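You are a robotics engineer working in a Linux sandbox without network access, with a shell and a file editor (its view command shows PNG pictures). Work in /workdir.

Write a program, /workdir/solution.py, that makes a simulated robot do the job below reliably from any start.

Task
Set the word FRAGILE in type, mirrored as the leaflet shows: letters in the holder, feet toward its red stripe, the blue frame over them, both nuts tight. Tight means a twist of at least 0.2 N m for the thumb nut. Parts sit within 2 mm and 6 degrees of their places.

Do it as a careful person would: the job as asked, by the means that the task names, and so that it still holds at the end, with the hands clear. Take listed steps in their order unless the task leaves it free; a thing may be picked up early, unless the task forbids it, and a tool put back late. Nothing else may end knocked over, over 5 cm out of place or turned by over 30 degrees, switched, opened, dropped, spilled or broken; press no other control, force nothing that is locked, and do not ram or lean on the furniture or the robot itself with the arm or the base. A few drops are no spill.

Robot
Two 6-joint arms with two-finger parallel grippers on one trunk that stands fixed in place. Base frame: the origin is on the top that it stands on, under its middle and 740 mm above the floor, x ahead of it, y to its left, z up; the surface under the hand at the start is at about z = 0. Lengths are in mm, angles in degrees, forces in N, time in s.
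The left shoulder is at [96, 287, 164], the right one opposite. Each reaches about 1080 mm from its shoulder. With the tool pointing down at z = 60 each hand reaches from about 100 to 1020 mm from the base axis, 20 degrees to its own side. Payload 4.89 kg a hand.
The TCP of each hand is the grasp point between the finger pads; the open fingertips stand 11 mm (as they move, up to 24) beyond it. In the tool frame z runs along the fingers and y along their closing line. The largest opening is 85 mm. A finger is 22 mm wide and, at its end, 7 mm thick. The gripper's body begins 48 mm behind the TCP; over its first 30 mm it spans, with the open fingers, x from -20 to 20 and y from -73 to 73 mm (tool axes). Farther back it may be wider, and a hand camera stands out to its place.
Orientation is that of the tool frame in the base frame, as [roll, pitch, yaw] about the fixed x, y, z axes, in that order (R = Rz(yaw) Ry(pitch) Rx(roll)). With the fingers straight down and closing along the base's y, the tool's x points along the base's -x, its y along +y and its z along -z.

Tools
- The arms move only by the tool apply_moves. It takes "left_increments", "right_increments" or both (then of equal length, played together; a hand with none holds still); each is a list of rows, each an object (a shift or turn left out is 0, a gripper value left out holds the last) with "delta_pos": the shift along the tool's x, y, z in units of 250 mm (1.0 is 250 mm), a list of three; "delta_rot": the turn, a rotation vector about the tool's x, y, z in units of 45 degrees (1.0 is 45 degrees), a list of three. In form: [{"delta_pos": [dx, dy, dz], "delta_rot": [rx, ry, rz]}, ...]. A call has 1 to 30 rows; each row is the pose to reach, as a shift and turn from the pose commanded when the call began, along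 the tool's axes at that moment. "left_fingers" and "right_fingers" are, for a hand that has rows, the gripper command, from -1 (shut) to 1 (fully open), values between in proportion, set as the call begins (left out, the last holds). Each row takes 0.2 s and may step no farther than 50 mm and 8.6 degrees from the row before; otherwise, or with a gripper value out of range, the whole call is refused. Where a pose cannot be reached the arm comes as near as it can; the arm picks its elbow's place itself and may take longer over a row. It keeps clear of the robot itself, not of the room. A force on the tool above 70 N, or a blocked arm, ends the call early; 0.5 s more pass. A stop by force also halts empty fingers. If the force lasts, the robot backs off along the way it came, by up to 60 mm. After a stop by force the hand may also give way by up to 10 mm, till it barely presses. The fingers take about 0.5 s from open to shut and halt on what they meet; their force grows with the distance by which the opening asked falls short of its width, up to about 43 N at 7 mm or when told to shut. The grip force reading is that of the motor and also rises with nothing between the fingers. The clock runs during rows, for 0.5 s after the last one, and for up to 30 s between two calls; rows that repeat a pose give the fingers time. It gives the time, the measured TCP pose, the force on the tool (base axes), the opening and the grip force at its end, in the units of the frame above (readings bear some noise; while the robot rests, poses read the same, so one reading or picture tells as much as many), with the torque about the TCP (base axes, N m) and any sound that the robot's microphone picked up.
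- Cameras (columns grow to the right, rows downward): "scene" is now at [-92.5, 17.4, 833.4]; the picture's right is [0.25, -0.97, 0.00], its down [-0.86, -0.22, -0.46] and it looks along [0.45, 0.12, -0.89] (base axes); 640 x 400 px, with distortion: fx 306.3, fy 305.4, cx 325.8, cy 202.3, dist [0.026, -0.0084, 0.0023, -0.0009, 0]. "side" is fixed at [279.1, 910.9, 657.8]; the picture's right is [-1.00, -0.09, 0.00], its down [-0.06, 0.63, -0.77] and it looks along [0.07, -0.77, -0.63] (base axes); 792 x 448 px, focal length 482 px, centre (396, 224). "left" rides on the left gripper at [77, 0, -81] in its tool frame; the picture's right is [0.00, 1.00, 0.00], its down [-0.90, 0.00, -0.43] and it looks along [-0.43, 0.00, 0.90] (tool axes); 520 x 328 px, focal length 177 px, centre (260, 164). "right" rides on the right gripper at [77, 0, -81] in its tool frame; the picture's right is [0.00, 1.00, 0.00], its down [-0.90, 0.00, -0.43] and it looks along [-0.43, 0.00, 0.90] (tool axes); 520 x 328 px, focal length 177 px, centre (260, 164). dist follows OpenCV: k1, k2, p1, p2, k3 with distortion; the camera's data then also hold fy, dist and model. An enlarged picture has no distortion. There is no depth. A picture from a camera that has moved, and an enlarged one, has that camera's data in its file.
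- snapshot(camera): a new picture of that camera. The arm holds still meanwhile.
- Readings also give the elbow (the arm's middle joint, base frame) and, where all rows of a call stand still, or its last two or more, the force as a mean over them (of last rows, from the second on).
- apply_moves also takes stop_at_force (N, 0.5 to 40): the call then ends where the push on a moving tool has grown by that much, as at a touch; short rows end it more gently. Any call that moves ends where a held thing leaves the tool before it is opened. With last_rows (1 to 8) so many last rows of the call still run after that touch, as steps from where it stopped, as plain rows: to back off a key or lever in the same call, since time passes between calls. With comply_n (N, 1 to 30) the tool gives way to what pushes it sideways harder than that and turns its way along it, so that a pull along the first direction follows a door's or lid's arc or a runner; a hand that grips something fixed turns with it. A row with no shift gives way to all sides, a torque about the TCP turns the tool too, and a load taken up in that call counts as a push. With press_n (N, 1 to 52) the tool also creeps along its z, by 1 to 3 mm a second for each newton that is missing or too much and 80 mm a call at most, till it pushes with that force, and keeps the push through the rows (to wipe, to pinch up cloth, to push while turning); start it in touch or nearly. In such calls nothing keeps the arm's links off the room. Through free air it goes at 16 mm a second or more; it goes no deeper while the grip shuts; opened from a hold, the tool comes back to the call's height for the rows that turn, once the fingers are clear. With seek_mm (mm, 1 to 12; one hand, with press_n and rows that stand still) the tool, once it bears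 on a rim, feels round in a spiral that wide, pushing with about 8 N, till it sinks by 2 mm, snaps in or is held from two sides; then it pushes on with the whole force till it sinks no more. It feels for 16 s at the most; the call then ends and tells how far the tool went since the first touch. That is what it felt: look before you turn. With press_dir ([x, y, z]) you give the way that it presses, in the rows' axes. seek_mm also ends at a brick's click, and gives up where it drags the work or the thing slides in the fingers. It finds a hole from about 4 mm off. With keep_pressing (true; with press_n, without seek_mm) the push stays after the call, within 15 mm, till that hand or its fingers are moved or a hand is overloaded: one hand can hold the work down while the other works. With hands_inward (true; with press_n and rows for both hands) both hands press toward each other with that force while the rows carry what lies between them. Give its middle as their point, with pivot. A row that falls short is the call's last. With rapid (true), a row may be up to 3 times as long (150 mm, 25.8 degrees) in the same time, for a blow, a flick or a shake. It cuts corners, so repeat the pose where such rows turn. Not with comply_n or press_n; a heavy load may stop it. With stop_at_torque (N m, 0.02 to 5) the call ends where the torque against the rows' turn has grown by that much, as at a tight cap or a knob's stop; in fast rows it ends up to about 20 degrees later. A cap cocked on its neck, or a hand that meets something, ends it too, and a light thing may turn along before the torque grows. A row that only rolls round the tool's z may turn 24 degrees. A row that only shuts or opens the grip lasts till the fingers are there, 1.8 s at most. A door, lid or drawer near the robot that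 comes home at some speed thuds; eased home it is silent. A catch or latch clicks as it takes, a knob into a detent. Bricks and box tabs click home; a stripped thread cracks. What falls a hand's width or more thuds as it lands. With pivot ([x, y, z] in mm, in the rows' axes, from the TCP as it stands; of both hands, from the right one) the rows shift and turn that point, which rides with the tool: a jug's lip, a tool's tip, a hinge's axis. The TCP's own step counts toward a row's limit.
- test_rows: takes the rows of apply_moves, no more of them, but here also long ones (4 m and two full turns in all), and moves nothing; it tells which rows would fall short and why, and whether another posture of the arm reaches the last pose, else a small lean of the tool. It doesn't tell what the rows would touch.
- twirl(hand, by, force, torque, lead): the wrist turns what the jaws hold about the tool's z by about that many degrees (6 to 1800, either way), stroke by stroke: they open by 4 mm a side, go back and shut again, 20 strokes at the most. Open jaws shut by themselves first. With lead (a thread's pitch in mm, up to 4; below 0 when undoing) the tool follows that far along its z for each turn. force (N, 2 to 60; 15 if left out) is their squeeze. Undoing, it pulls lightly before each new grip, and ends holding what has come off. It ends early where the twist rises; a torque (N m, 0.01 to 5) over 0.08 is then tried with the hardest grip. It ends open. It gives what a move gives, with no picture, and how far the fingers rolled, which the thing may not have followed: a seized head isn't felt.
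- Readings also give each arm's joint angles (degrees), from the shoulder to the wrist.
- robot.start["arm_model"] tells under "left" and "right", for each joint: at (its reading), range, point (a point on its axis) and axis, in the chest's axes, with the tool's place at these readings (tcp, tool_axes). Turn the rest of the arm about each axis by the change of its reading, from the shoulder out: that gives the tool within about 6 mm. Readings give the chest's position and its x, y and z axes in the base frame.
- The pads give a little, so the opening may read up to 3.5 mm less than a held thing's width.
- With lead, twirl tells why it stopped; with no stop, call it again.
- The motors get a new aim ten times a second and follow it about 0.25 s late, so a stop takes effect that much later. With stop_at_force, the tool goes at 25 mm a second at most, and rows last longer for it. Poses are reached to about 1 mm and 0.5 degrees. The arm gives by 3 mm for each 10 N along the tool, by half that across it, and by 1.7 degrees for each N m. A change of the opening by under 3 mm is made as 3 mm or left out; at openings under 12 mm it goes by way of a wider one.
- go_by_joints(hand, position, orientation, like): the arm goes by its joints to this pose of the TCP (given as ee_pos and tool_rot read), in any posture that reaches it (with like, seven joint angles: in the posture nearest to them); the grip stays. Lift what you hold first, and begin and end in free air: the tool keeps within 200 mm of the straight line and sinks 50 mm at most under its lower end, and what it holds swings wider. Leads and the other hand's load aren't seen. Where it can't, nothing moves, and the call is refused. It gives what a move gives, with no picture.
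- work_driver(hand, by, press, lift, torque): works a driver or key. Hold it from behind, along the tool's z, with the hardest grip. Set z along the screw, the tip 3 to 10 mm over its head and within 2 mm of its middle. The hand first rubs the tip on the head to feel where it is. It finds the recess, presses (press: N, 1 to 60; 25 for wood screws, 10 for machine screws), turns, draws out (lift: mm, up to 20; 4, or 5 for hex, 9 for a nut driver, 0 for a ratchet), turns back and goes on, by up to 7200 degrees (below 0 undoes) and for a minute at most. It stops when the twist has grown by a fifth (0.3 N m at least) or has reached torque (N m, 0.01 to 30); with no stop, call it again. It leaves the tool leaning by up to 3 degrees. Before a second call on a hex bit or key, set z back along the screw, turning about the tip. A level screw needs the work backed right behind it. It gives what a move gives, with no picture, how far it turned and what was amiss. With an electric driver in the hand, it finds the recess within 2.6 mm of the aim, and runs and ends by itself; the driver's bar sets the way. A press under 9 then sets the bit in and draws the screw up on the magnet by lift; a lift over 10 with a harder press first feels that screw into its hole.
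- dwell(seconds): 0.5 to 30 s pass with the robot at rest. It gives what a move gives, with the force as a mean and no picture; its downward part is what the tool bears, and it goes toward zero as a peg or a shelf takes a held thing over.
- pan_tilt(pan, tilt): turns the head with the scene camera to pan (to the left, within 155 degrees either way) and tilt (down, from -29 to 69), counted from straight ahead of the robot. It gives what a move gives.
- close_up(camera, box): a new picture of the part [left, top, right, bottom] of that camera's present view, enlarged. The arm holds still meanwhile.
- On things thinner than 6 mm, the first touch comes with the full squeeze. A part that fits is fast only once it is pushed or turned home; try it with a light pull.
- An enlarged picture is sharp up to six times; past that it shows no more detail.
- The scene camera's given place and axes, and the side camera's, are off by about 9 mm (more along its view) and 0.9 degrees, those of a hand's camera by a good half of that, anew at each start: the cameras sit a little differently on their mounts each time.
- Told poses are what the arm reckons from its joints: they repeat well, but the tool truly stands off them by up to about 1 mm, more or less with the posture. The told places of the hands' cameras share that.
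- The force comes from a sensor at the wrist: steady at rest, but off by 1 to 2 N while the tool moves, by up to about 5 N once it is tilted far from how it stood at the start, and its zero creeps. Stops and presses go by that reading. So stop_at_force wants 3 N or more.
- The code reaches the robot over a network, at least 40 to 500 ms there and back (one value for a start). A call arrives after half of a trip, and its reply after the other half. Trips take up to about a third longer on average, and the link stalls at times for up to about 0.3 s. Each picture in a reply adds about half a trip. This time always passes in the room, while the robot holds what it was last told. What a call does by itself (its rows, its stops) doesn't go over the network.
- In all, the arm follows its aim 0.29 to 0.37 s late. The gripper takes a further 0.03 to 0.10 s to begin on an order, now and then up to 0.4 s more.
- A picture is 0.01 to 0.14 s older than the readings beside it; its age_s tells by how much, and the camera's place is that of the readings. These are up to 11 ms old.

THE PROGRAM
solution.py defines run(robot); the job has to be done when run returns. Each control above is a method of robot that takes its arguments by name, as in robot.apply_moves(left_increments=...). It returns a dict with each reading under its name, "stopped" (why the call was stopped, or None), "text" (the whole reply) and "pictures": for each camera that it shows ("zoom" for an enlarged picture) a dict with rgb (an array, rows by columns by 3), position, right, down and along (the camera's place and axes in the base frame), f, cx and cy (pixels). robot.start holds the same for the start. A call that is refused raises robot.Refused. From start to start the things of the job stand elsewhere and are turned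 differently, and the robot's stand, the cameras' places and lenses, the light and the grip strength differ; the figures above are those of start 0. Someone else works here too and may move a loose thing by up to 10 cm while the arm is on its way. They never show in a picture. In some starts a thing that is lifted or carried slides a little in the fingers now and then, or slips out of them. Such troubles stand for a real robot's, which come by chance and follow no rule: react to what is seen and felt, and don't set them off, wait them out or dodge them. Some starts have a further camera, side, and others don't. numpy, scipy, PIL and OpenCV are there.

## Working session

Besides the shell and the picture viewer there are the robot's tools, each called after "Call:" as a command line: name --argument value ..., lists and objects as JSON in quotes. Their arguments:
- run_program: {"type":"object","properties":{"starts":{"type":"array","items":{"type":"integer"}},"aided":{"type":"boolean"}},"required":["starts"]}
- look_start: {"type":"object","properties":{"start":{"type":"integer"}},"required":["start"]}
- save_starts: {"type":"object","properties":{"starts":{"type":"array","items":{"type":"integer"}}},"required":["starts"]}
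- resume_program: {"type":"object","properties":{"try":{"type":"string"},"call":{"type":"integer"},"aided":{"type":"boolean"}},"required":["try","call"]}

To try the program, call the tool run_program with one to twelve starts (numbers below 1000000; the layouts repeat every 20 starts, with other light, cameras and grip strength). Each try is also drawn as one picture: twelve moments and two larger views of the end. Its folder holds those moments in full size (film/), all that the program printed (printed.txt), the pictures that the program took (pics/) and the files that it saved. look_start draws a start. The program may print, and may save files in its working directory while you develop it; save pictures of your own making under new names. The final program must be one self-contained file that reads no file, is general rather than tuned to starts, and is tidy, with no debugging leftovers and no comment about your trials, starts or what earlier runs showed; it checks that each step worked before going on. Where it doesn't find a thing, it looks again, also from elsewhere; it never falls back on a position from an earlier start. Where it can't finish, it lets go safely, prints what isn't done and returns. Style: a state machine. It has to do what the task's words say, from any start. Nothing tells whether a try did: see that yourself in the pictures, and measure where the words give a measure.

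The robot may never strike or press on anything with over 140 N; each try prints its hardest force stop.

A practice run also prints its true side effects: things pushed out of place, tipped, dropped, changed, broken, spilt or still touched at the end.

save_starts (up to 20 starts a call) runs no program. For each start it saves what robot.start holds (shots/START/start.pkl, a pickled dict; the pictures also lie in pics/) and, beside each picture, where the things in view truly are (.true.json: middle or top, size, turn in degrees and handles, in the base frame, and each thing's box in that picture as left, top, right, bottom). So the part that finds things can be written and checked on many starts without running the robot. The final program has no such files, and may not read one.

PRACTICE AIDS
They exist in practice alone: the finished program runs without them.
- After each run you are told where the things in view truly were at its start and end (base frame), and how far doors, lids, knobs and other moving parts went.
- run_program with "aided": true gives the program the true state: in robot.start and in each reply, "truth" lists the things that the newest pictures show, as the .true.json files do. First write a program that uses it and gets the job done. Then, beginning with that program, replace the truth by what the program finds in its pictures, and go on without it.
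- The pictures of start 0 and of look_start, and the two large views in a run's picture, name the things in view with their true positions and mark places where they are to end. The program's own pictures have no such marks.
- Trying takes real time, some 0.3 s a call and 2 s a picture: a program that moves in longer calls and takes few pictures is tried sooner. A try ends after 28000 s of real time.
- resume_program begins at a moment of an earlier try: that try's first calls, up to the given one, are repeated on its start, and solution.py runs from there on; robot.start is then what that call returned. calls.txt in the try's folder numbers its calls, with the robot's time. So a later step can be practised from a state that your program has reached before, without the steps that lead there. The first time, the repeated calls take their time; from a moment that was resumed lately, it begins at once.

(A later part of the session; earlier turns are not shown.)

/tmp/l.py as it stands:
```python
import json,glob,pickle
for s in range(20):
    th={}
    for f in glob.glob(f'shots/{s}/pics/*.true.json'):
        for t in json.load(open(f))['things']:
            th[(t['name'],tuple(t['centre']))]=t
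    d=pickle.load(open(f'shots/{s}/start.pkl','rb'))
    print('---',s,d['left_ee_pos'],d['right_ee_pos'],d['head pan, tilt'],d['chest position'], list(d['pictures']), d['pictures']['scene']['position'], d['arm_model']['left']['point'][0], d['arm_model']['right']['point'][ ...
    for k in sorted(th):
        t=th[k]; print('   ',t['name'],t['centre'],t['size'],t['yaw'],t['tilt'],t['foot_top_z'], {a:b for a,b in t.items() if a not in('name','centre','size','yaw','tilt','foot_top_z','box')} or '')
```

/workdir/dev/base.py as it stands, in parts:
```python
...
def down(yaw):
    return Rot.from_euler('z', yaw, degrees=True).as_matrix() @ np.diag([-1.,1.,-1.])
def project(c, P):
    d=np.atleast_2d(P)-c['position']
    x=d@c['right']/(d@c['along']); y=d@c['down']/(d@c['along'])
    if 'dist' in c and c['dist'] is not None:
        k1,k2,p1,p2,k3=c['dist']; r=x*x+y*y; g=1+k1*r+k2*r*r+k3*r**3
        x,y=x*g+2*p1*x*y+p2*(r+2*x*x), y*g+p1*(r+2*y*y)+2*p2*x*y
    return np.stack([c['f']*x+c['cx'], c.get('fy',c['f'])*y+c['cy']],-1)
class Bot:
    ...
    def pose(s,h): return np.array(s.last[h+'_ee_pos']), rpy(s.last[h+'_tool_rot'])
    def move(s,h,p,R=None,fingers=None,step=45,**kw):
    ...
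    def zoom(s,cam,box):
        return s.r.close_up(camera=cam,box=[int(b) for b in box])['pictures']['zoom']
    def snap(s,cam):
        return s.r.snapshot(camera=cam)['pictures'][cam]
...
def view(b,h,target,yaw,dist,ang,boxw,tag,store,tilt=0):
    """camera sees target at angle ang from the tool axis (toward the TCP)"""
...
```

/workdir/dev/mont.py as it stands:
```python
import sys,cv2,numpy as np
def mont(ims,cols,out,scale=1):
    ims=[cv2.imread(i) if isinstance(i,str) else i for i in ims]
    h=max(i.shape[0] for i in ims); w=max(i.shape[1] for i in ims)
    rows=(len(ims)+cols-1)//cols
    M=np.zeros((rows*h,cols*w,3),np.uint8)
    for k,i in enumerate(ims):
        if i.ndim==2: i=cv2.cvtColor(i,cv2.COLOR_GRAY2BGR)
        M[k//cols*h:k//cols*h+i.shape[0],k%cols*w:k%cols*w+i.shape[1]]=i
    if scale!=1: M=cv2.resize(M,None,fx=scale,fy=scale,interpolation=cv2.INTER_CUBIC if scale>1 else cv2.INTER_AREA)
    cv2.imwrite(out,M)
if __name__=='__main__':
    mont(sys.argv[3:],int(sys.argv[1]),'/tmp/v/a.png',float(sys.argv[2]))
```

```bash
cd /workdir; sed -i 's/range(20)/(20,21,41,1007)/' /tmp/l.py; python3 /tmp/l.py | grep -E '^---|holder|letter [afg]|nut'; python3 -c "
import pickle,sys
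sys.path.insert(0,'dev')
from mont import mont
S=pickle.load(open('runs/003_start0/views.pkl','rb'))
for i,s in enumerate(S): print(i,s['tag'],s['joints'],round(s['pic']['f']))
mont([S[i]['pic']['rgb'][...,::-1] for i in (1,2,3,16,17,22,27,29,31)],3,'/tmp/v/a.png')
"
```

```text
--- 20 [495.3, 331.5, 346.1] [550.5, -105.9, 307.5] [23.9, 59.1] [-0.2, 0.0, 164.2] ['scene', 'right', 'left', 'side'] [-92.2  30.1 837.6] [60.0, 420.0, 0.0] [60.0, -420.0, 0.0]
    letter a type [441.0, 406.0, 21.0] [21.0, 36.0, 36.0] -91.0 13 [0.0, 43.0] 
    letter f type [428.0, 221.0, 18.0] [21.0, 36.0, 36.0] 146.0 0 [0.0, 36.0] 
    letter g type [347.0, 538.0, 18.0] [21.0, 36.0, 36.0] -1.0 0 [0.0, 36.0] 
    thumb nut [288.0, -220.0, 13.0] [26.0, 26.0, 13.0] 90.0 0 [6.0, 19.0] 
    thumb nut [339.0, -230.0, 13.0] [26.0, 26.0, 13.0] 9.0 0 [6.0, 19.0] 
    type holder [304.0, 74.0, 20.0] [280.0, 56.0, 40.0] 76.0 0 [0.0, 40.0] 
--- 21 [644.8, 413.9, 305.0] [583.2, -151.7, 336.6] [7.6, 58.7] [0.1, -0.0, 164.0] ['scene', 'right', 'left', 'side'] [-85.9   9.9 838.2] [60.0, 420.0, 0.0] [60.0, -420.0, 0.0]
    letter a type [347.0, 196.0, 10.0] [21.0, 36.0, 36.0] 111.0 90 [0.0, 21.0] 
    letter f type [289.0, 462.0, 18.0] [21.0, 36.0, 36.0] -83.0 0 [0.0, 36.0] 
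    letter g type [272.0, 30.0, 18.0] [21.0, 36.0, 36.0] -32.0 0 [0.0, 36.0] 
    thumb nut [338.0, -270.0, 13.0] [26.0, 26.0, 13.0] 90.0 0 [6.0, 19.0] 
    thumb nut [412.0, -248.0, 13.0] [26.0, 26.0, 13.0] -61.0 0 [6.0, 19.0] 
    type holder [389.0, 22.0, 20.0] [280.0, 56.0, 40.0] -72.0 0 [0.0, 40.0] 
--- 41 [534.7, 318.5, 326.0] [552.9, -96.3, 249.4] [15.0, 60.4] [-0.0, 0.1, 164.1] ['scene', 'right', 'left', 'side'] [-90.   18.8 836. ] [60.0, 420.0, 0.0] [60.0, -420.0, 0.0]
    letter a type [347.0, 196.0, 10.0] [21.0, 36.0, 36.0] 111.0 90 [0.0, 21.0] 
    letter f type [289.0, 462.0, 18.0] [21.0, 36.0, 36.0] -83.0 0 [0.0, 36.0] 
    letter g type [272.0, 30.0, 18.0] [21.0, 36.0, 36.0] -32.0 0 [0.0, 36.0] 
    thumb nut [338.0, -270.0, 13.0] [26.0, 26.0, 13.0] 90.0 0 [6.0, 19.0] 
    thumb nut [412.0, -248.0, 13.0] [26.0, 26.0, 13.0] -61.0 0 [6.0, 19.0] 
    type holder [389.0, 22.0, 20.0] [280.0, 56.0, 40.0] -72.0 0 [0.0, 40.0] 
--- 1007 [568.9, 340.7, 329.4] [539.0, -154.8, 275.4] [-3.4, 68.0] [0.0, 0.1, 164.0] ['scene', 'right', 'left', 'side'] [-98.5  -3.7 827. ] [60.0, 420.0, 0.0] [60.0, -420.0, 0.0]
    letter a type [250.0, 224.0, 24.0] [21.0, 36.0, 36.0] 92.0 0 [6.0, 42.0] 
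    letter f type [48.0, 202.0, 18.0] [21.0, 36.0, 36.0] 96.0 0 [0.0, 36.0] 
    letter g type [73.0, 133.0, 18.0] [21.0, 36.0, 36.0] -134.0 0 [0.0, 36.0] 
    thumb nut [304.0, -399.0, 13.0] [26.0, 26.0, 13.0] -87.0 0 [6.0, 19.0] 
    thumb nut [357.0, -424.0, 7.0] [26.0, 26.0, 13.0] 39.0 0 [0.0, 13.0] 
    type holder [336.0, -67.0, 20.0] [280.0, 56.0, 40.0] 108.0 0 [0.0, 40.0] 
0 holder [48.6, 10.1, 0.0, 102.5, 112.4, 89.8, 62.7] 354
1 holder-1 [41.0, 6.0, 0.0, 121.8, 127.7, 89.9, 55.1] 528
2 holder0 [46.5, 16.8, 0.0, 108.5, 125.2, 89.9, 60.2] 528
3 holder1 [50.7, 27.1, 0.0, 93.1, 120.2, 90.3, 64.8] 528
4 holder [50.2, 11.0, 0.0, 101.4, 112.6, 90.1, -25.7] 354
5 holder-1 [46.7, 8.8, 0.0, 118.7, 127.6, 90.0, -29.3] 528
6 holder0 [51.0, 19.7, 0.0, 104.3, 123.7, 89.7, -25.4] 528
7 holder1 [54.4, 30.0, 0.0, 88.5, 118.7, 90.0, -21.5] 528
8 holder [50.6, 9.6, 0.0, 103.1, 112.8, 90.0, -115.0] 354
9 holder-1 [48.1, 3.8, 0.0, 124.1, 127.4, 90.0, -118.0] 528
10 holder0 [53.1, 14.9, 0.0, 111.0, 126.3, 90.3, -113.0] 528
11 holder1 [56.1, 25.6, 0.0, 95.4, 121.1, 89.8, -110.0] 528
12 holder [49.2, 8.8, 0.0, 103.9, 112.4, 89.9, 153.0] 354
13 holder-1 [42.2, 0.5, 0.0, 128.0, 128.6, 90.1, 146.0] 528
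14 holder0 [47.9, 11.8, 0.0, 115.0, 126.9, 89.8, 152.2] 528
15 holder1 [52.0, 22.4, 0.0, 100.3, 122.7, 89.8, 155.8] 528
16 L [61.8, 23.6, 0.0, 101.3, 124.5, 89.8, 75.8] 1036
17 L [63.2, 24.9, 0.0, 99.2, 123.7, 90.2, 35.3] 1036
18 L [63.2, 24.9, 0.0, 99.2, 123.7, 90.2, 34.8] 1036
19 frame [26.2, -12.3, 0.0, 123.4, 111.0, 90.2, 26.0] 354
20 frame-1 [31.9, -11.9, 0.0, 139.3, 127.3, 89.8, 31.7] 528
21 frame1 [19.2, 9.1, 0.0, 119.0, 128.0, 89.8, 19.5] 528
22 nut [13.8, -13.2, 0.0, 145.5, 132.6, 90.1, 13.8] 1036
23 frame [25.3, -14.5, 0.0, 125.0, 110.5, 89.9, 115.1] 354
24 frame-1 [29.9, -21.4, 0.0, 145.1, 123.5, 90.3, 120.2] 528
25 frame1 [16.5, 2.5, 0.0, 126.5, 129.3, 89.9, 106.4] 528
26 nut [9.8, -20.6, 0.0, 149.4, 128.5, 90.1, 99.6] 1036
27 Eside [52.0, 13.9, 0.0, 133.6, 167.0, 113.2, 47.8] 1036
28 nutside [45.5, -7.4, 0.0, 159.4, 173.9, 111.1, 41.7] 1036
29 studside [66.3, 5.4, 0.0, 141.2, 159.8, 117.3, 63.0] 764
30 tmp [44.0, -2.4, 0.0, 116.9, 114.4, 89.8, -31.8] 764
31 stripe [41.8, 18.9, 0.0, 105.8, 124.6, 89.9, -124.1] 354
```

View /tmp/v/a.png

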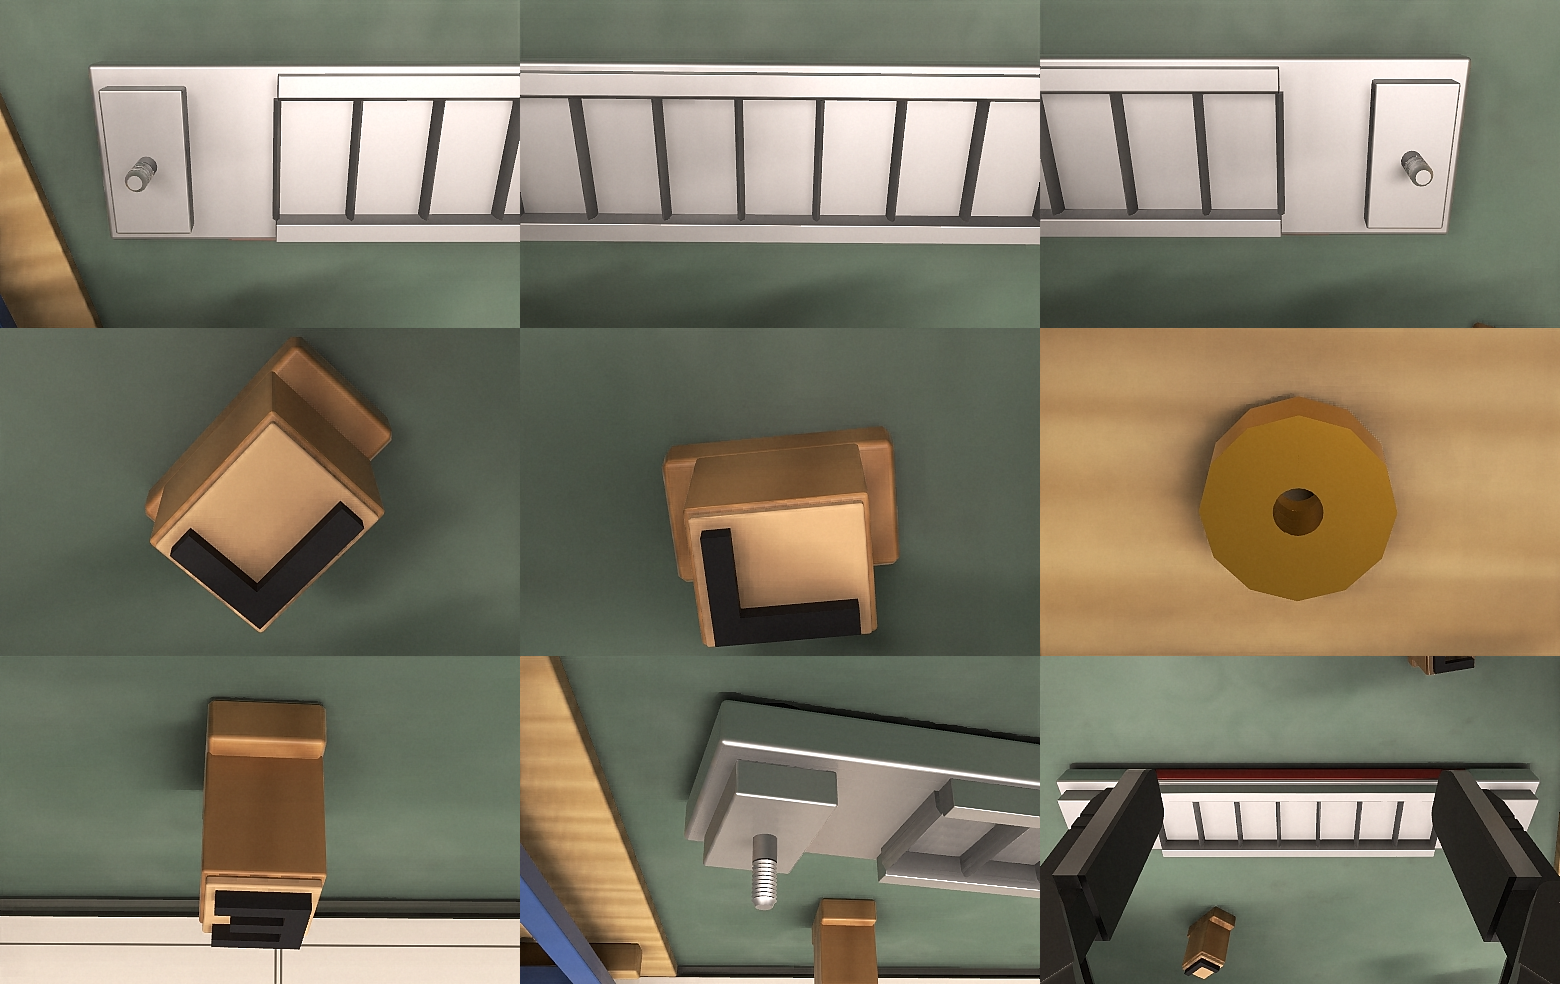

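```bash
cd /workdir; ls runs/003_start0/film; python3 -c "
import cv2,glob
for f in sorted(glob.glob('runs/003_start0/film/*'))[:20]: 
    i=cv2.imread(f); print(f, None if i is None else i.shape)
print(cv2.imread('runs/003_start0/film.png').shape)
"
```

```text
00_0s.png
01_11s.png
02_23s.png
03_28s.png
04_41s.png
05_52s.png
06_63s.png
07_75s.png
08_88s.png
09_95s.png
10_106s.png
11_114s.png
runs/003_start0/film/00_0s.png (400, 640, 3)
runs/003_start0/film/01_11s.png (400, 640, 3)
runs/003_start0/film/02_23s.png (400, 640, 3)
runs/003_start0/film/03_28s.png (400, 640, 3)
runs/003_start0/film/04_41s.png (400, 640, 3)
runs/003_start0/film/05_52s.png (400, 640, 3)
runs/003_start0/film/06_63s.png (400, 640, 3)
runs/003_start0/film/07_75s.png (400, 640, 3)
runs/003_start0/film/08_88s.png (400, 640, 3)
runs/003_start0/film/09_95s.png (400, 640, 3)
runs/003_start0/film/10_106s.png (400, 640, 3)
runs/003_start0/film/11_114s.png (400, 640, 3)
(1000, 1280, 3)
```

View /workdir/runs/003_start0/film.png

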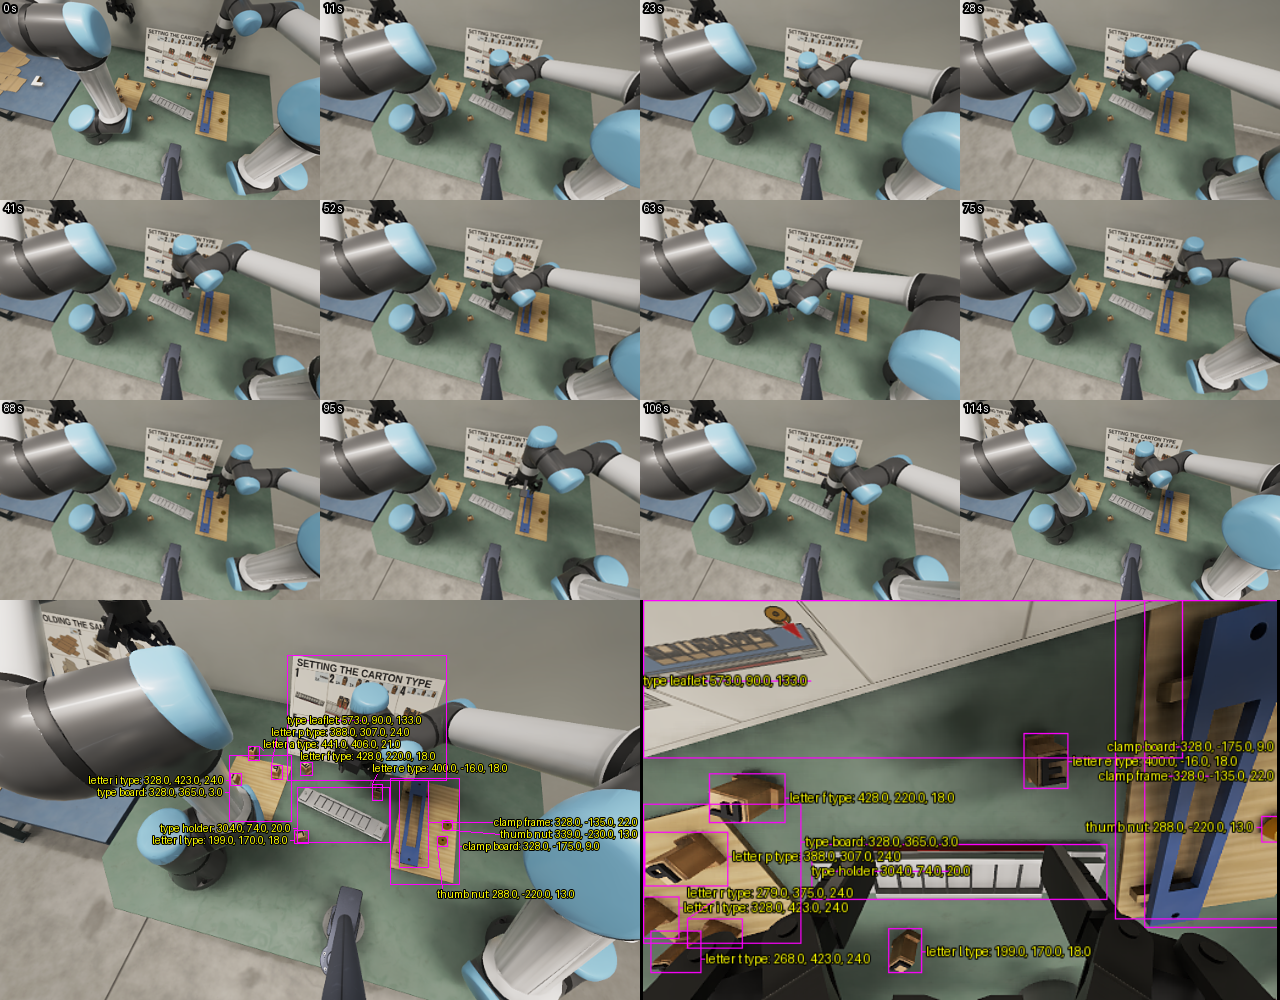

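```bash
cd /workdir; cat dev/base.py > solution.py; cat >> solution.py <<'E'
def rows(b,h,path):
    p0,R0=b.pose(h); out=[]
    for p,R in path:
        out.append(dict(delta_pos=list(R0.T@(np.array(p,float)-p0)/250),delta_rot=list(Rot.from_matrix(R0.T@R).as_rotvec(degrees=True)/45)))
    return out
def test(b,h,path):
    try:
        r=b.r.test_rows(**{h+'_increments':rows(b,h,path)})
        return r['text']
    except b.r.Refused as e: return 'REFUSED '+str(e)
def run(robot):
    b=Bot(robot); S=[]
    for pan in (90,150,-90):
        robot.pan_tilt(pan=pan,tilt=35); b.snap('scene')
    robot.pan_tilt(pan=0,tilt=60)
    b.move('left',[330,560,300],down(0))
    for f in (1,-0.3):
        b.move('left',[330,560,300],down(0),fingers=f)
    b.move('right',[330,100,300],down(0))
    b.move('left',[300,620,300],down(0))
    b.move('left',[300,620,300],down(0))
    for yaw in (0,90):
        b.move('right',[330,100,250],down(yaw))
        c=b.snap('side'); u,v=project(c,[330,100,350])[0]
        z=b.zoom('side',[u-130,v-74,u+130,v+74]); S.append((z,b.last['right_ee_pos'],b.last['right_tool_rot']))
    pickle.dump(S,open('hand.pkl','wb'))
    b.move('right',[330,-100,250],down(0))
    for p in ([271,-359,30],[250,-420,30],[289,-417,30],[170,392,40],[48,202,40],[73,133,40],[104,47,40],[347,538,40],[582,265,40]):
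        for yaw in (0,90,-90):
            print(p,yaw,test(b,'right',[([p[0],p[1],150],down(yaw)),(p,down(yaw))]))
    for q in (60,90,120,150):
        a=np.radians(q); p=np.array([60,420,400])+np.array([np.cos(a),np.sin(a),0])*400+np.array([np.sin(a),-np.cos(a),0])*134
        r=b.move('left',p,down(q)); print(q,p,r['left_ee_pos'],r['left_joint angles'],r['stopped'])
        for p in ([170,392,40],[48,202,40],[124,261,40],[223,463,40]):
            for yaw in (0,90,-90):
                print('  ',p,yaw,test(b,'right',[([p[0],p[1],150],down(yaw)),(p,down(yaw))]))
    b.snap('scene'); b.snap('side')
E
```

```text
(no output)
```

Call:
run_program --starts '[0]'

```text
start 0: the program crashed; ended at 20 s after 16 calls; force stops 0; side effects: none; picture: runs/005_start0/film.png
truly, at the start (base frame, mm): type holder middle [304.0, 74.0, 20.0], turned 76.0 degrees; letter g type middle [347.0, 538.0, 18.0], turned -1.0 degrees; letter e type middle [400.0, -16.0, 18.0], turned 86.0 degrees; letter i type middle [328.0, 423.0, 24.0], turned -85.0 degrees; letter r type middle [279.0, 375.0, 24.0], turned 126.0 degrees; letter f type middle [428.0, 220.0, 18.0], turned 146.0 degrees; letter l type middle [199.0, 170.0, 18.0], turned 34.0 degrees; letter a type middle [441.0, 406.0, 21.0], turned -91.0 degrees; clamp frame middle [328.0, -135.0, 22.0], turned 0.0 degrees; thumb nut middle [288.0, -220.0, 13.0], turned 90.0 degrees; thumb nut middle [339.0, -230.0, 13.0], turned 9.0 degrees; type leaflet middle [573.0, 90.0, 133.0], turned -90.0 degrees; clamp board middle [328.0, -175.0, 9.0], turned -90.0 degrees; letter p type middle [388.0, 307.0, 24.0], turned -88.0 degrees; type board middle [328.0, 365.0, 3.0], turned -90.0 degrees; letter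 t type middle [268.0, 423.0, 24.0], turned -93.0 degrees
truly, at the end (base frame, mm): type holder middle [304.0, 74.0, 20.0], turned 76.0 degrees; letter g type middle [347.0, 538.0, 18.0], turned -1.0 degrees; letter e type middle [400.0, -16.0, 18.0], turned 86.0 degrees; letter i type middle [328.0, 423.0, 24.0], turned -85.0 degrees; letter r type middle [279.0, 375.0, 24.0], turned 126.0 degrees; letter f type middle [428.0, 220.0, 18.0], turned 146.0 degrees; letter l type middle [199.0, 170.0, 18.0], turned 34.0 degrees; letter a type middle [441.0, 406.0, 21.0], turned -91.0 degrees; clamp frame middle [328.0, -135.0, 22.0], turned 0.0 degrees; thumb nut middle [288.0, -220.0, 13.0], turned 90.0 degrees; thumb nut middle [339.0, -230.0, 13.0], turned 9.0 degrees; type leaflet middle [573.0, 90.0, 133.0], turned -90.0 degrees; letter p type middle [388.0, 307.0, 24.0], turned -88.0 degrees; letter t type middle [268.0, 423.0, 24.0], turned -93.0 degrees; type board middle [328.0, 365.0, 3.0], turned -90.0 degrees; clamp board middle [328.0, -175.0, 9.0], turned -90.0 degrees
Traceback (most recent call last):
  File "solution.py", line 71, in run
    z=b.zoom('side',[u-130,v-74,u+130,v+74]); S.append((z,b.last['right_ee_pos'],b.last['right_tool_rot']))
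  File "solution.py", line 30, in zoom
    return s.r.close_up(camera=cam,box=[int(b) for b in box])['pictures']['zoom']
           ~~~~~~~~~~~~^^^^^^^^^^^^^^^^^^^^^^^^^^^^^^^^^^^^^^
Refused: -12 is not a number from 0 to 448
```

```bash
cd /workdir; python3 - <<'E'
for f in ('dev/base.py','solution.py'):
    s=open(f).read()
    s=s.replace("""        return s.r.close_up(camera=cam,box=[int(b) for b in box])""","""        H,W=s.r.start['pictures'][cam]['rgb'].shape[:2]; box=np.clip(box,0,[W,H,W,H])
        return s.r.close_up(camera=cam,box=[int(b) for b in box])""")
    s=s.replace("[330,100,250]","[330,200,150]").replace("[330,100,350]","[330,200,260]")
    open(f,'w').write(s)
E
```

```text
(no output)
```

Call:
run_program --starts '[0]' --aided true

```text
start 0: the program ran to its end; ended at 39 s after 101 calls; force stops 0; side effects: none; picture: runs/006_start0/film.png
truly, at the start (base frame, mm): type holder middle [304.0, 74.0, 20.0], turned 76.0 degrees; letter g type middle [347.0, 538.0, 18.0], turned -1.0 degrees; letter e type middle [400.0, -16.0, 18.0], turned 86.0 degrees; letter i type middle [328.0, 423.0, 24.0], turned -85.0 degrees; letter r type middle [279.0, 375.0, 24.0], turned 126.0 degrees; letter f type middle [428.0, 220.0, 18.0], turned 146.0 degrees; letter l type middle [199.0, 170.0, 18.0], turned 34.0 degrees; letter a type middle [441.0, 406.0, 21.0], turned -91.0 degrees; clamp frame middle [328.0, -135.0, 22.0], turned 0.0 degrees; thumb nut middle [288.0, -220.0, 13.0], turned 90.0 degrees; thumb nut middle [339.0, -230.0, 13.0], turned 9.0 degrees; type leaflet middle [573.0, 90.0, 133.0], turned -90.0 degrees; clamp board middle [328.0, -175.0, 9.0], turned -90.0 degrees; letter p type middle [388.0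, 307.0, 24.0], turned -88.0 degrees; type board middle [328.0, 365.0, 3.0], turned -90.0 degrees; letter t type middle [268.0, 423.0, 24.0], turned -93.0 degrees
truly, at the end (base frame, mm): type holder middle [304.0, 74.0, 20.0], turned 76.0 degrees; letter g type middle [347.0, 538.0, 18.0], turned -1.0 degrees; letter e type middle [400.0, -16.0, 18.0], turned 86.0 degrees; letter i type middle [328.0, 423.0, 24.0], turned -85.0 degrees; letter r type middle [279.0, 375.0, 24.0], turned 126.0 degrees; letter f type middle [428.0, 220.0, 18.0], turned 146.0 degrees; letter l type middle [199.0, 170.0, 18.0], turned 34.0 degrees; letter a type middle [441.0, 406.0, 21.0], turned -91.0 degrees; clamp frame middle [328.0, -135.0, 22.0], turned 0.0 degrees; thumb nut middle [288.0, -220.0, 13.0], turned 90.0 degrees; thumb nut middle [339.0, -230.0, 13.0], turned 9.0 degrees; clamp board middle [328.0, -175.0, 9.0], turned -90.0 degrees; type leaflet middle [573.0, 90.0, 133.0], turned -90.0 degrees
 short: row 2 (row 2: the arm would meet the other arm; short by 57.0 mm and 0.0 degrees; no clear posture reaches the last pose from here; it does with the tool turned by [0.0, 15.0, 0.0] degrees about the base axes)
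   [223, 463, 40] 0 right hand would fall short: row 1, 2 (row 1: the arm would meet the other arm; short by 133.0 mm and 0.0 degrees; no clear posture reaches the last pose from here)
   [223, 463, 40] 90 right hand would fall short: row 1, 2 (row 1: the arm would meet the other arm; short by 106.0 mm and 16.0 degrees; no clear posture reaches the last pose from here)
   [223, 463, 40] -90 right hand would fall short: row 1, 2 (row 1: the arm would meet the other arm; short by 141.0 mm and 22.0 degrees; no clear posture reaches the last pose from here)
150 [-219.41016151  736.04740411  400.        ] [-219.0, 735.9, 401.2] [-149.9, -11.9, 0.0, 92.6, 80.8, 90.1, 0.1] None
   [170, 392, 40] 0 right hand would fall short: row 1, 2 (row 1: the arm would meet the other arm; short by 24.0 mm and 0.0 degrees; no clear posture reaches the last pose from here)
   [170, 392, 40] 90 right hand would fall short: row 1, 2 (row 1: the arm would meet the other arm; short by 49.0 mm and 8.0 degrees; no clear posture reaches the last pose from here)
   [170, 392, 40] -90 right hand would fall short: row 1, 2 (row 1: the arm would meet the other arm; short by 36.0 mm and 6.0 degrees; no clear posture reaches the last pose from here)
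   [48, 202, 40] 0 every row is in reach
   [48, 202, 40] 90 every row is in reach
   [48, 202, 40] -90 every row is in reach
   [124, 261, 40] 0 every row is in reach
   [124, 261, 40] 90 every row is in reach
   [124, 261, 40] -90 every row is in reach
   [223, 463, 40] 0 right hand would fall short: row 1, 2 (row 1: the arm would meet the other arm; short by 38.0 mm and 0.0 degrees; no clear posture reaches the last pose from here; it does with the tool turned by [21.0, 21.0, 0.0] degrees about the base axes)
   [223, 463, 40] 90 right hand would fall short: row 1, 2 (row 1: the arm would meet the other arm; short by 26.0 mm and 4.0 degrees; no clear posture reaches the last pose from here; it does with the tool turned by [21.0, 21.0, 0.0] degrees about the base axes)
   [223, 463, 40] -90 right hand would fall short: row 1, 2 (row 1: the arm would meet the other arm; short by 56.0 mm and 8.0 degrees; no clear posture reaches the last pose from here; it does with the tool turned by [21.0, 21.0, 0.0] degrees about the base axes)
```

```bash
cd /workdir/runs/006_start0; sed 's/right hand would fall short: //; s/no clear posture reaches the last pose from here/NCP/; s/degrees about the base axes//; s/every row is in reach/OK/; s/the arm would meet/meet/' printed.txt | head -68 | cut -c1-200; ls pics/*.png; python3 ../../dev/mont.py 2 1 $(ls pics/*scene.png | tail -n +2) pics/*zoom.png
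```

```text
[271, -359, 30] 0 row 2 (row 2: meet the robot's body; short by 51.0 mm and 0.0 degrees; NCP; it does with the tool turned by [-11.0, 11.0, 0.0] )
[271, -359, 30] 90 row 2 (row 2: meet the robot's body; short by 26.0 mm and 0.0 degrees; NCP; it does with the tool turned by [-11.0, -11.0, 0.0] )
[271, -359, 30] -90 row 2 (row 2: meet the robot's body; short by 26.0 mm and 0.0 degrees; NCP; it does with the tool turned by [0.0, 15.0, 0.0] )
[250, -420, 30] 0 row 1, 2 (row 1: meet the robot's body; short by 17.0 mm and 0.0 degrees; another posture of the arm reaches the last pose)
[250, -420, 30] 90 row 1, 2 (row 1: meet the robot's body; short by 35.0 mm and 9.0 degrees; another posture of the arm reaches the last pose)
[250, -420, 30] -90 row 1, 2 (row 1: meet the robot's body; short by 16.0 mm and 4.0 degrees; NCP; it does with the tool turned by [0.0, 15.0, 0.0] )
[289, -417, 30] 0 row 2 (row 2: meet the robot's body; short by 19.0 mm and 0.0 degrees; NCP; it does with the tool turned by [-11.0, 11.0, 0.0] )
[289, -417, 30] 90 row 2 (row 2: meet the robot's body; short by 18.0 mm and 0.0 degrees; NCP; it does with the tool turned by [-11.0, -11.0, 0.0] )
[289, -417, 30] -90 row 2 (row 2: meet the robot's body; short by 18.0 mm and 0.0 degrees; NCP; it does with the tool turned by [0.0, 15.0, 0.0] )
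[170, 392, 40] 0 row 1, 2 (row 1: meet the other arm; short by 245.0 mm and 0.0 degrees; NCP)
[170, 392, 40] 90 row 1, 2 (row 1: meet the other arm; short by 245.0 mm and 42.0 degrees; NCP)
[170, 392, 40] -90 row 1, 2 (row 1: meet the other arm; short by 245.0 mm and 42.0 degrees; NCP)
[48, 202, 40] 0 row 1, 2 (row 1: meet the other arm; short by 192.0 mm and 0.0 degrees; another posture of the arm reaches the last pose)
[48, 202, 40] 90 row 1, 2 (row 1: meet the other arm; short by 192.0 mm and 41.0 degrees; another posture of the arm reaches the last pose)
[48, 202, 40] -90 row 1, 2 (row 1: meet the other arm; short by 192.0 mm and 41.0 degrees; another posture of the arm reaches the last pose)
[73, 133, 40] 0 row 1, 2 (row 1: meet the other arm; short by 109.0 mm and 0.0 degrees; another posture of the arm reaches the last pose)
[73, 133, 40] 90 row 1, 2 (row 1: meet the other arm; short by 108.0 mm and 27.0 degrees; another posture of the arm reaches the last pose)
[73, 133, 40] -90 row 1, 2 (row 1: meet the other arm; short by 108.0 mm and 26.0 degrees; another posture of the arm reaches the last pose)
[104, 47, 40] 0 OK
[104, 47, 40] 90 OK
[104, 47, 40] -90 OK
[347, 538, 40] 0 row 1, 2 (row 1: joint 3 at its end (1 is at the shoulder); short by 114.0 mm and 0.0 degrees; NCP)
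[347, 538, 40] 90 row 1, 2 (row 1: joint 3 at its end (1 is at the shoulder); short by 114.0 mm and 16.0 degrees; NCP)
[347, 538, 40] -90 row 1, 2 (row 1: joint 3 at its end (1 is at the shoulder); short by 114.0 mm and 16.0 degrees; NCP)
[582, 265, 40] 0 OK
[582, 265, 40] 90 OK
[582, 265, 40] -90 OK
60 [376.04740411 699.41016151 400.        ] [375.5, 700.6, 399.6] [-60.3, -11.7, 0.0, 92.6, 80.7, 89.8, -0.3] None
   [170, 392, 40] 0 row 1, 2 (row 1: meet the other arm; short by 211.0 mm and 0.0 degrees; NCP)
   [170, 392, 40] 90 row 1, 2 (row 1: meet the other arm; short by 202.0 mm and 35.0 degrees; NCP)
   [170, 392, 40] -90 row 1, 2 (row 1: meet the other arm; short by 211.0 mm and 36.0 degrees; NCP)
   [48, 202, 40] 0 OK
   [48, 202, 40] 90 OK
   [48, 202, 40] -90 OK
   [124, 261, 40] 0 row 1, 2 (row 1: meet the other arm; short by 96.0 mm and 0.0 degrees; NCP; it does with the tool turned by [21.0, -21.0, 0.0] )
   [124, 261, 40] 90 row 1, 2 (row 1: meet the other arm; short by 59.0 mm and 12.0 degrees; NCP; it does with the tool turned by [11.0, -11.0, 0.0] )
   [124, 261, 40] -90 row 1, 2 (row 1: meet the other arm; short by 91.0 mm and 19.0 degrees; NCP; it does with the tool turned by [21.0, -21.0, 0.0] )
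   [223, 463, 40] 0 row 1, 2 (row 1: meet the other arm; short by 235.0 mm and 0.0 degrees; NCP)
   [223, 463, 40] 90 row 1, 2 (row 1: meet the other arm; short by 259.0 mm and 41.0 degrees; NCP)
   [223, 463, 40] -90 row 1, 2 (row 1: meet the other arm; short by 251.0 mm and 38.0 degrees; NCP)
90 [194. 820. 400.] [193.2, 820.0, 400.3] [-90.2, -11.8, 0.0, 92.7, 80.8, 89.8, -0.3] None
   [170, 392, 40] 0 row 1, 2 (row 1: meet the other arm; short by 153.0 mm and 0.0 degrees; NCP)
   [170, 392, 40] 90 row 1, 2 (row 1: meet the other arm; short by 126.0 mm and 21.0 degrees; NCP)
   [170, 392, 40] -90 row 1, 2 (row 1: meet the other arm; short by 153.0 mm and 27.0 degrees; NCP)
   [48, 202, 40] 0 OK
   [48, 202, 40] 90 OK
   [48, 202, 40] -90 OK
   [124, 261, 40] 0 OK
   [124, 261, 40] 90 OK
   [124, 261, 40] -90 row 2 (row 2: meet the other arm; short by 83.0 mm and 0.0 degrees; NCP; it does with the tool turned by [11.0, 11.0, 0.0] )
   [223, 463, 40] 0 row 1, 2 (row 1: meet the other arm; short by 206.0 mm and 0.0 degrees; NCP)
   [223, 463, 40] 90 row 1, 2 (row 1: meet the other arm; short by 206.0 mm and 32.0 degrees; NCP)
   [223, 463, 40] -90 row 1, 2 (row 1: meet the other arm; short by 214.0 mm and 33.0 degrees; NCP)
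120 [-23.95259589 833.41016151 400.        ] [-23.8, 832.5, 400.2] [-120.1, -12.1, 0.0, 93.0, 81.1, 89.9, 0.0] None
   [170, 392, 40] 0 row 1, 2 (row 1: meet the other arm; short by 75.0 mm and 0.0 degrees; NCP)
   [170, 392, 40] 90 row 1, 2 (row 1: meet the other arm; short by 61.0 mm and 10.0 degrees; NCP)
   [170, 392, 40] -90 row 1, 2 (row 1: meet the other arm; short by 81.0 mm and 14.0 degrees; NCP)
   [48, 202, 40] 0 OK
   [48, 202, 40] 90 OK
   [48, 202, 40] -90 OK
   [124, 261, 40] 0 OK
   [124, 261, 40] 90 OK
   [124, 261, 40] -90 row 2 (row 2: meet the other arm; short by 57.0 mm and 0.0 degrees; NCP; it does with the tool turned by [0.0, 15.0, 0.0] )
   [223, 463, 40] 0 row 1, 2 (row 1: meet the other arm; short by 133.0 mm and 0.0 degrees; NCP)
   [223, 463, 40] 90 row 1, 2 (row 1: meet the other arm; short by 106.0 mm and 16.0 degrees; NCP)
   [223, 463, 40] -90 row 1, 2 (row 1: meet the other arm; short by 141.0 mm and 22.0 degrees; NCP)
150 [-219.41016151  736.04740411  400.        ] [-219.0, 735.9, 401.2] [-149.9, -11.9, 0.0, 92.6, 80.8, 90.1, 0.1] None
   [170, 392, 40] 0 row 1, 2 (row 1: meet the other arm; short by 24.0 mm and 0.0 degrees; NCP)
pics/000_left.png
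pics/000_right.png
pics/000_scene.png
pics/000_side.png
pics/002_scene.png
pics/004_scene.png
pics/006_scene.png
pics/017_side.png
pics/018_zoom.png
pics/021_side.png
pics/022_zoom.png
pics/105_scene.png
pics/106_side.png
```

View /tmp/v/a.png

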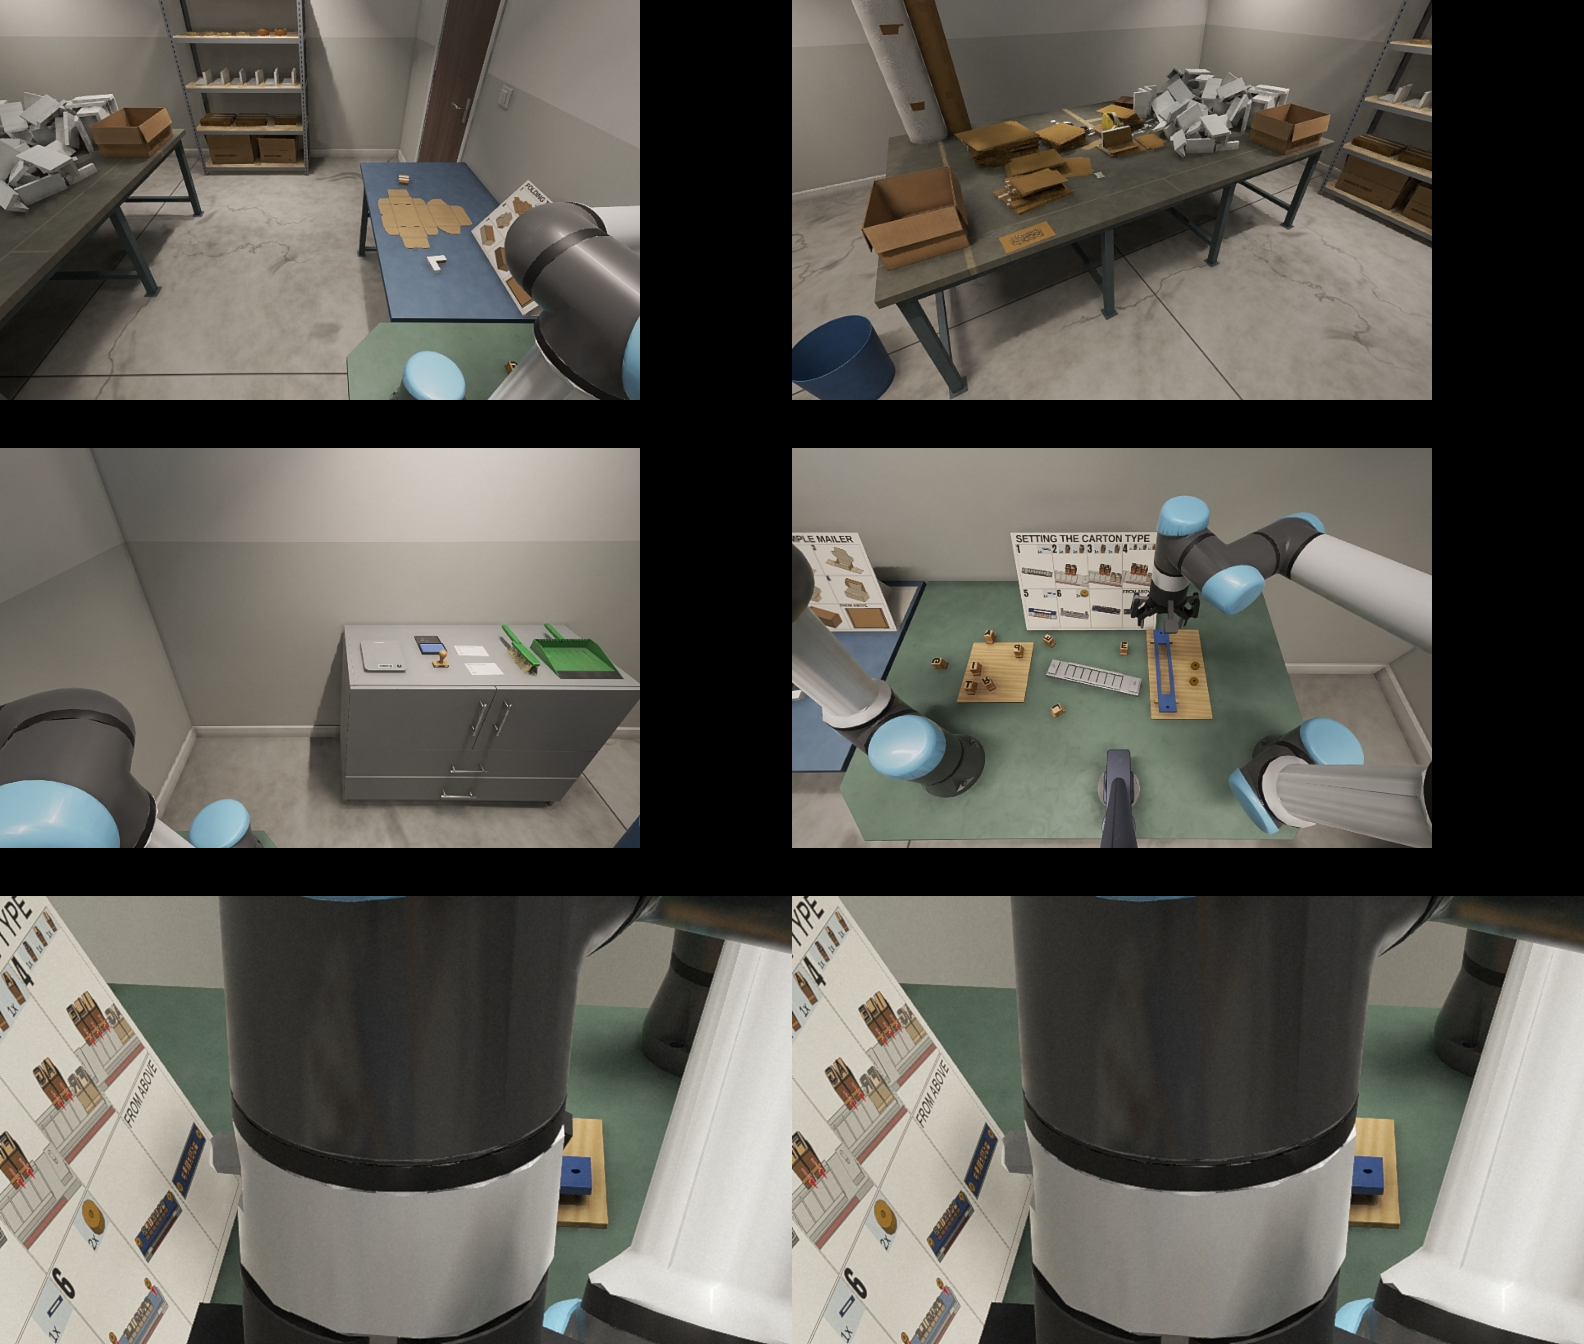

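```bash
cd /workdir; cat dev/base.py > solution.py; cat >> solution.py <<'E'
def run(robot):
    b=Bot(robot); S=[]
    for q in (30,60,90,120,150):
        a=np.radians(q); p=np.array([60,420,400])+np.array([np.cos(a),np.sin(a),0])*400+np.array([np.sin(a),-np.cos(a),0])*134
        r=b.move('left',p,down(q))
    b.move('right',[330,200,250],down(0))
    for yaw,f in ((0,1),(90,1),(90,-0.1),(90,-0.4),(90,-1)):
        b.move('right',[330,300,150],down(yaw),fingers=f); b.last=robot.dwell(seconds=1)
        print(f,b.last['right_width'])
        c=robot.start['pictures']['side']; u,v=project(c,[330,300,220])[0]
        z=b.zoom('side',[u-150,v-85,u+150,v+85]); S.append((z,b.last['right_ee_pos'],b.last['right_tool_rot'],b.snap('right')))
    pickle.dump(S,open('hand.pkl','wb'))
    b.move('right',[330,0,150],down(0),fingers=1)
    cp,cR=b.pose('right')
    rng=np.random.default_rng(0)
    for k in range(24):
        d=rng.normal(size=3)*(20 if k%6==0 else 0.4); w=rng.normal(size=3)*(2 if k%6==0 else 0.0)
        r=robot.apply_moves(right_increments=[dict(delta_pos=list(d/250),delta_rot=list(w/45))]); b.last=r
        cp=cp+cR@d; cR=cR@Rot.from_rotvec(w,degrees=True).as_matrix()
        p,R=b.pose('right'); b.last=robot.dwell(seconds=0.7); p2,R2=b.pose('right')
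        print(np.round(cR@d,2),np.round(p-cp,2),np.round(p2-cp,2),np.round(Rot.from_matrix(R2@cR.T).as_rotvec(degrees=True),2),r['right_wrist_force'])
    for f in (0.5,0.2,0,-0.1,-0.2,-0.3,-0.5,-0.6,-1,-0.4,-0.3,-0.2,0,1):
        r=robot.apply_moves(right_increments=[{}],right_fingers=f); print(f,r['right_width'],r['time_s'],r['right_gripper_force'],end=' | ')
    b.last=r
    S=[]
    b.move('right',[330,-100,150],down(0))
    view(b,'right',[366,-261,13],-90,170,35,88,'nutside',S,tilt=20)
    view(b,'right',[366,-261,13],90,170,35,88,'nutside',S,tilt=20)
    b.move('right',[350,-200,150],down(0))
    pickle.dump(S,open('views.pkl','wb'))
    robot.pan_tilt(pan=0,tilt=60); c=b.snap('scene')
    for t in robot.start['truth']:
        if 'nut' in t['name'] or 'letter a' in t['name']:
            u,v=project(c,t['centre'])[0]; b.zoom('scene',[u-53,v-33,u+53,v+33])
E
```

```text
(no output)
```

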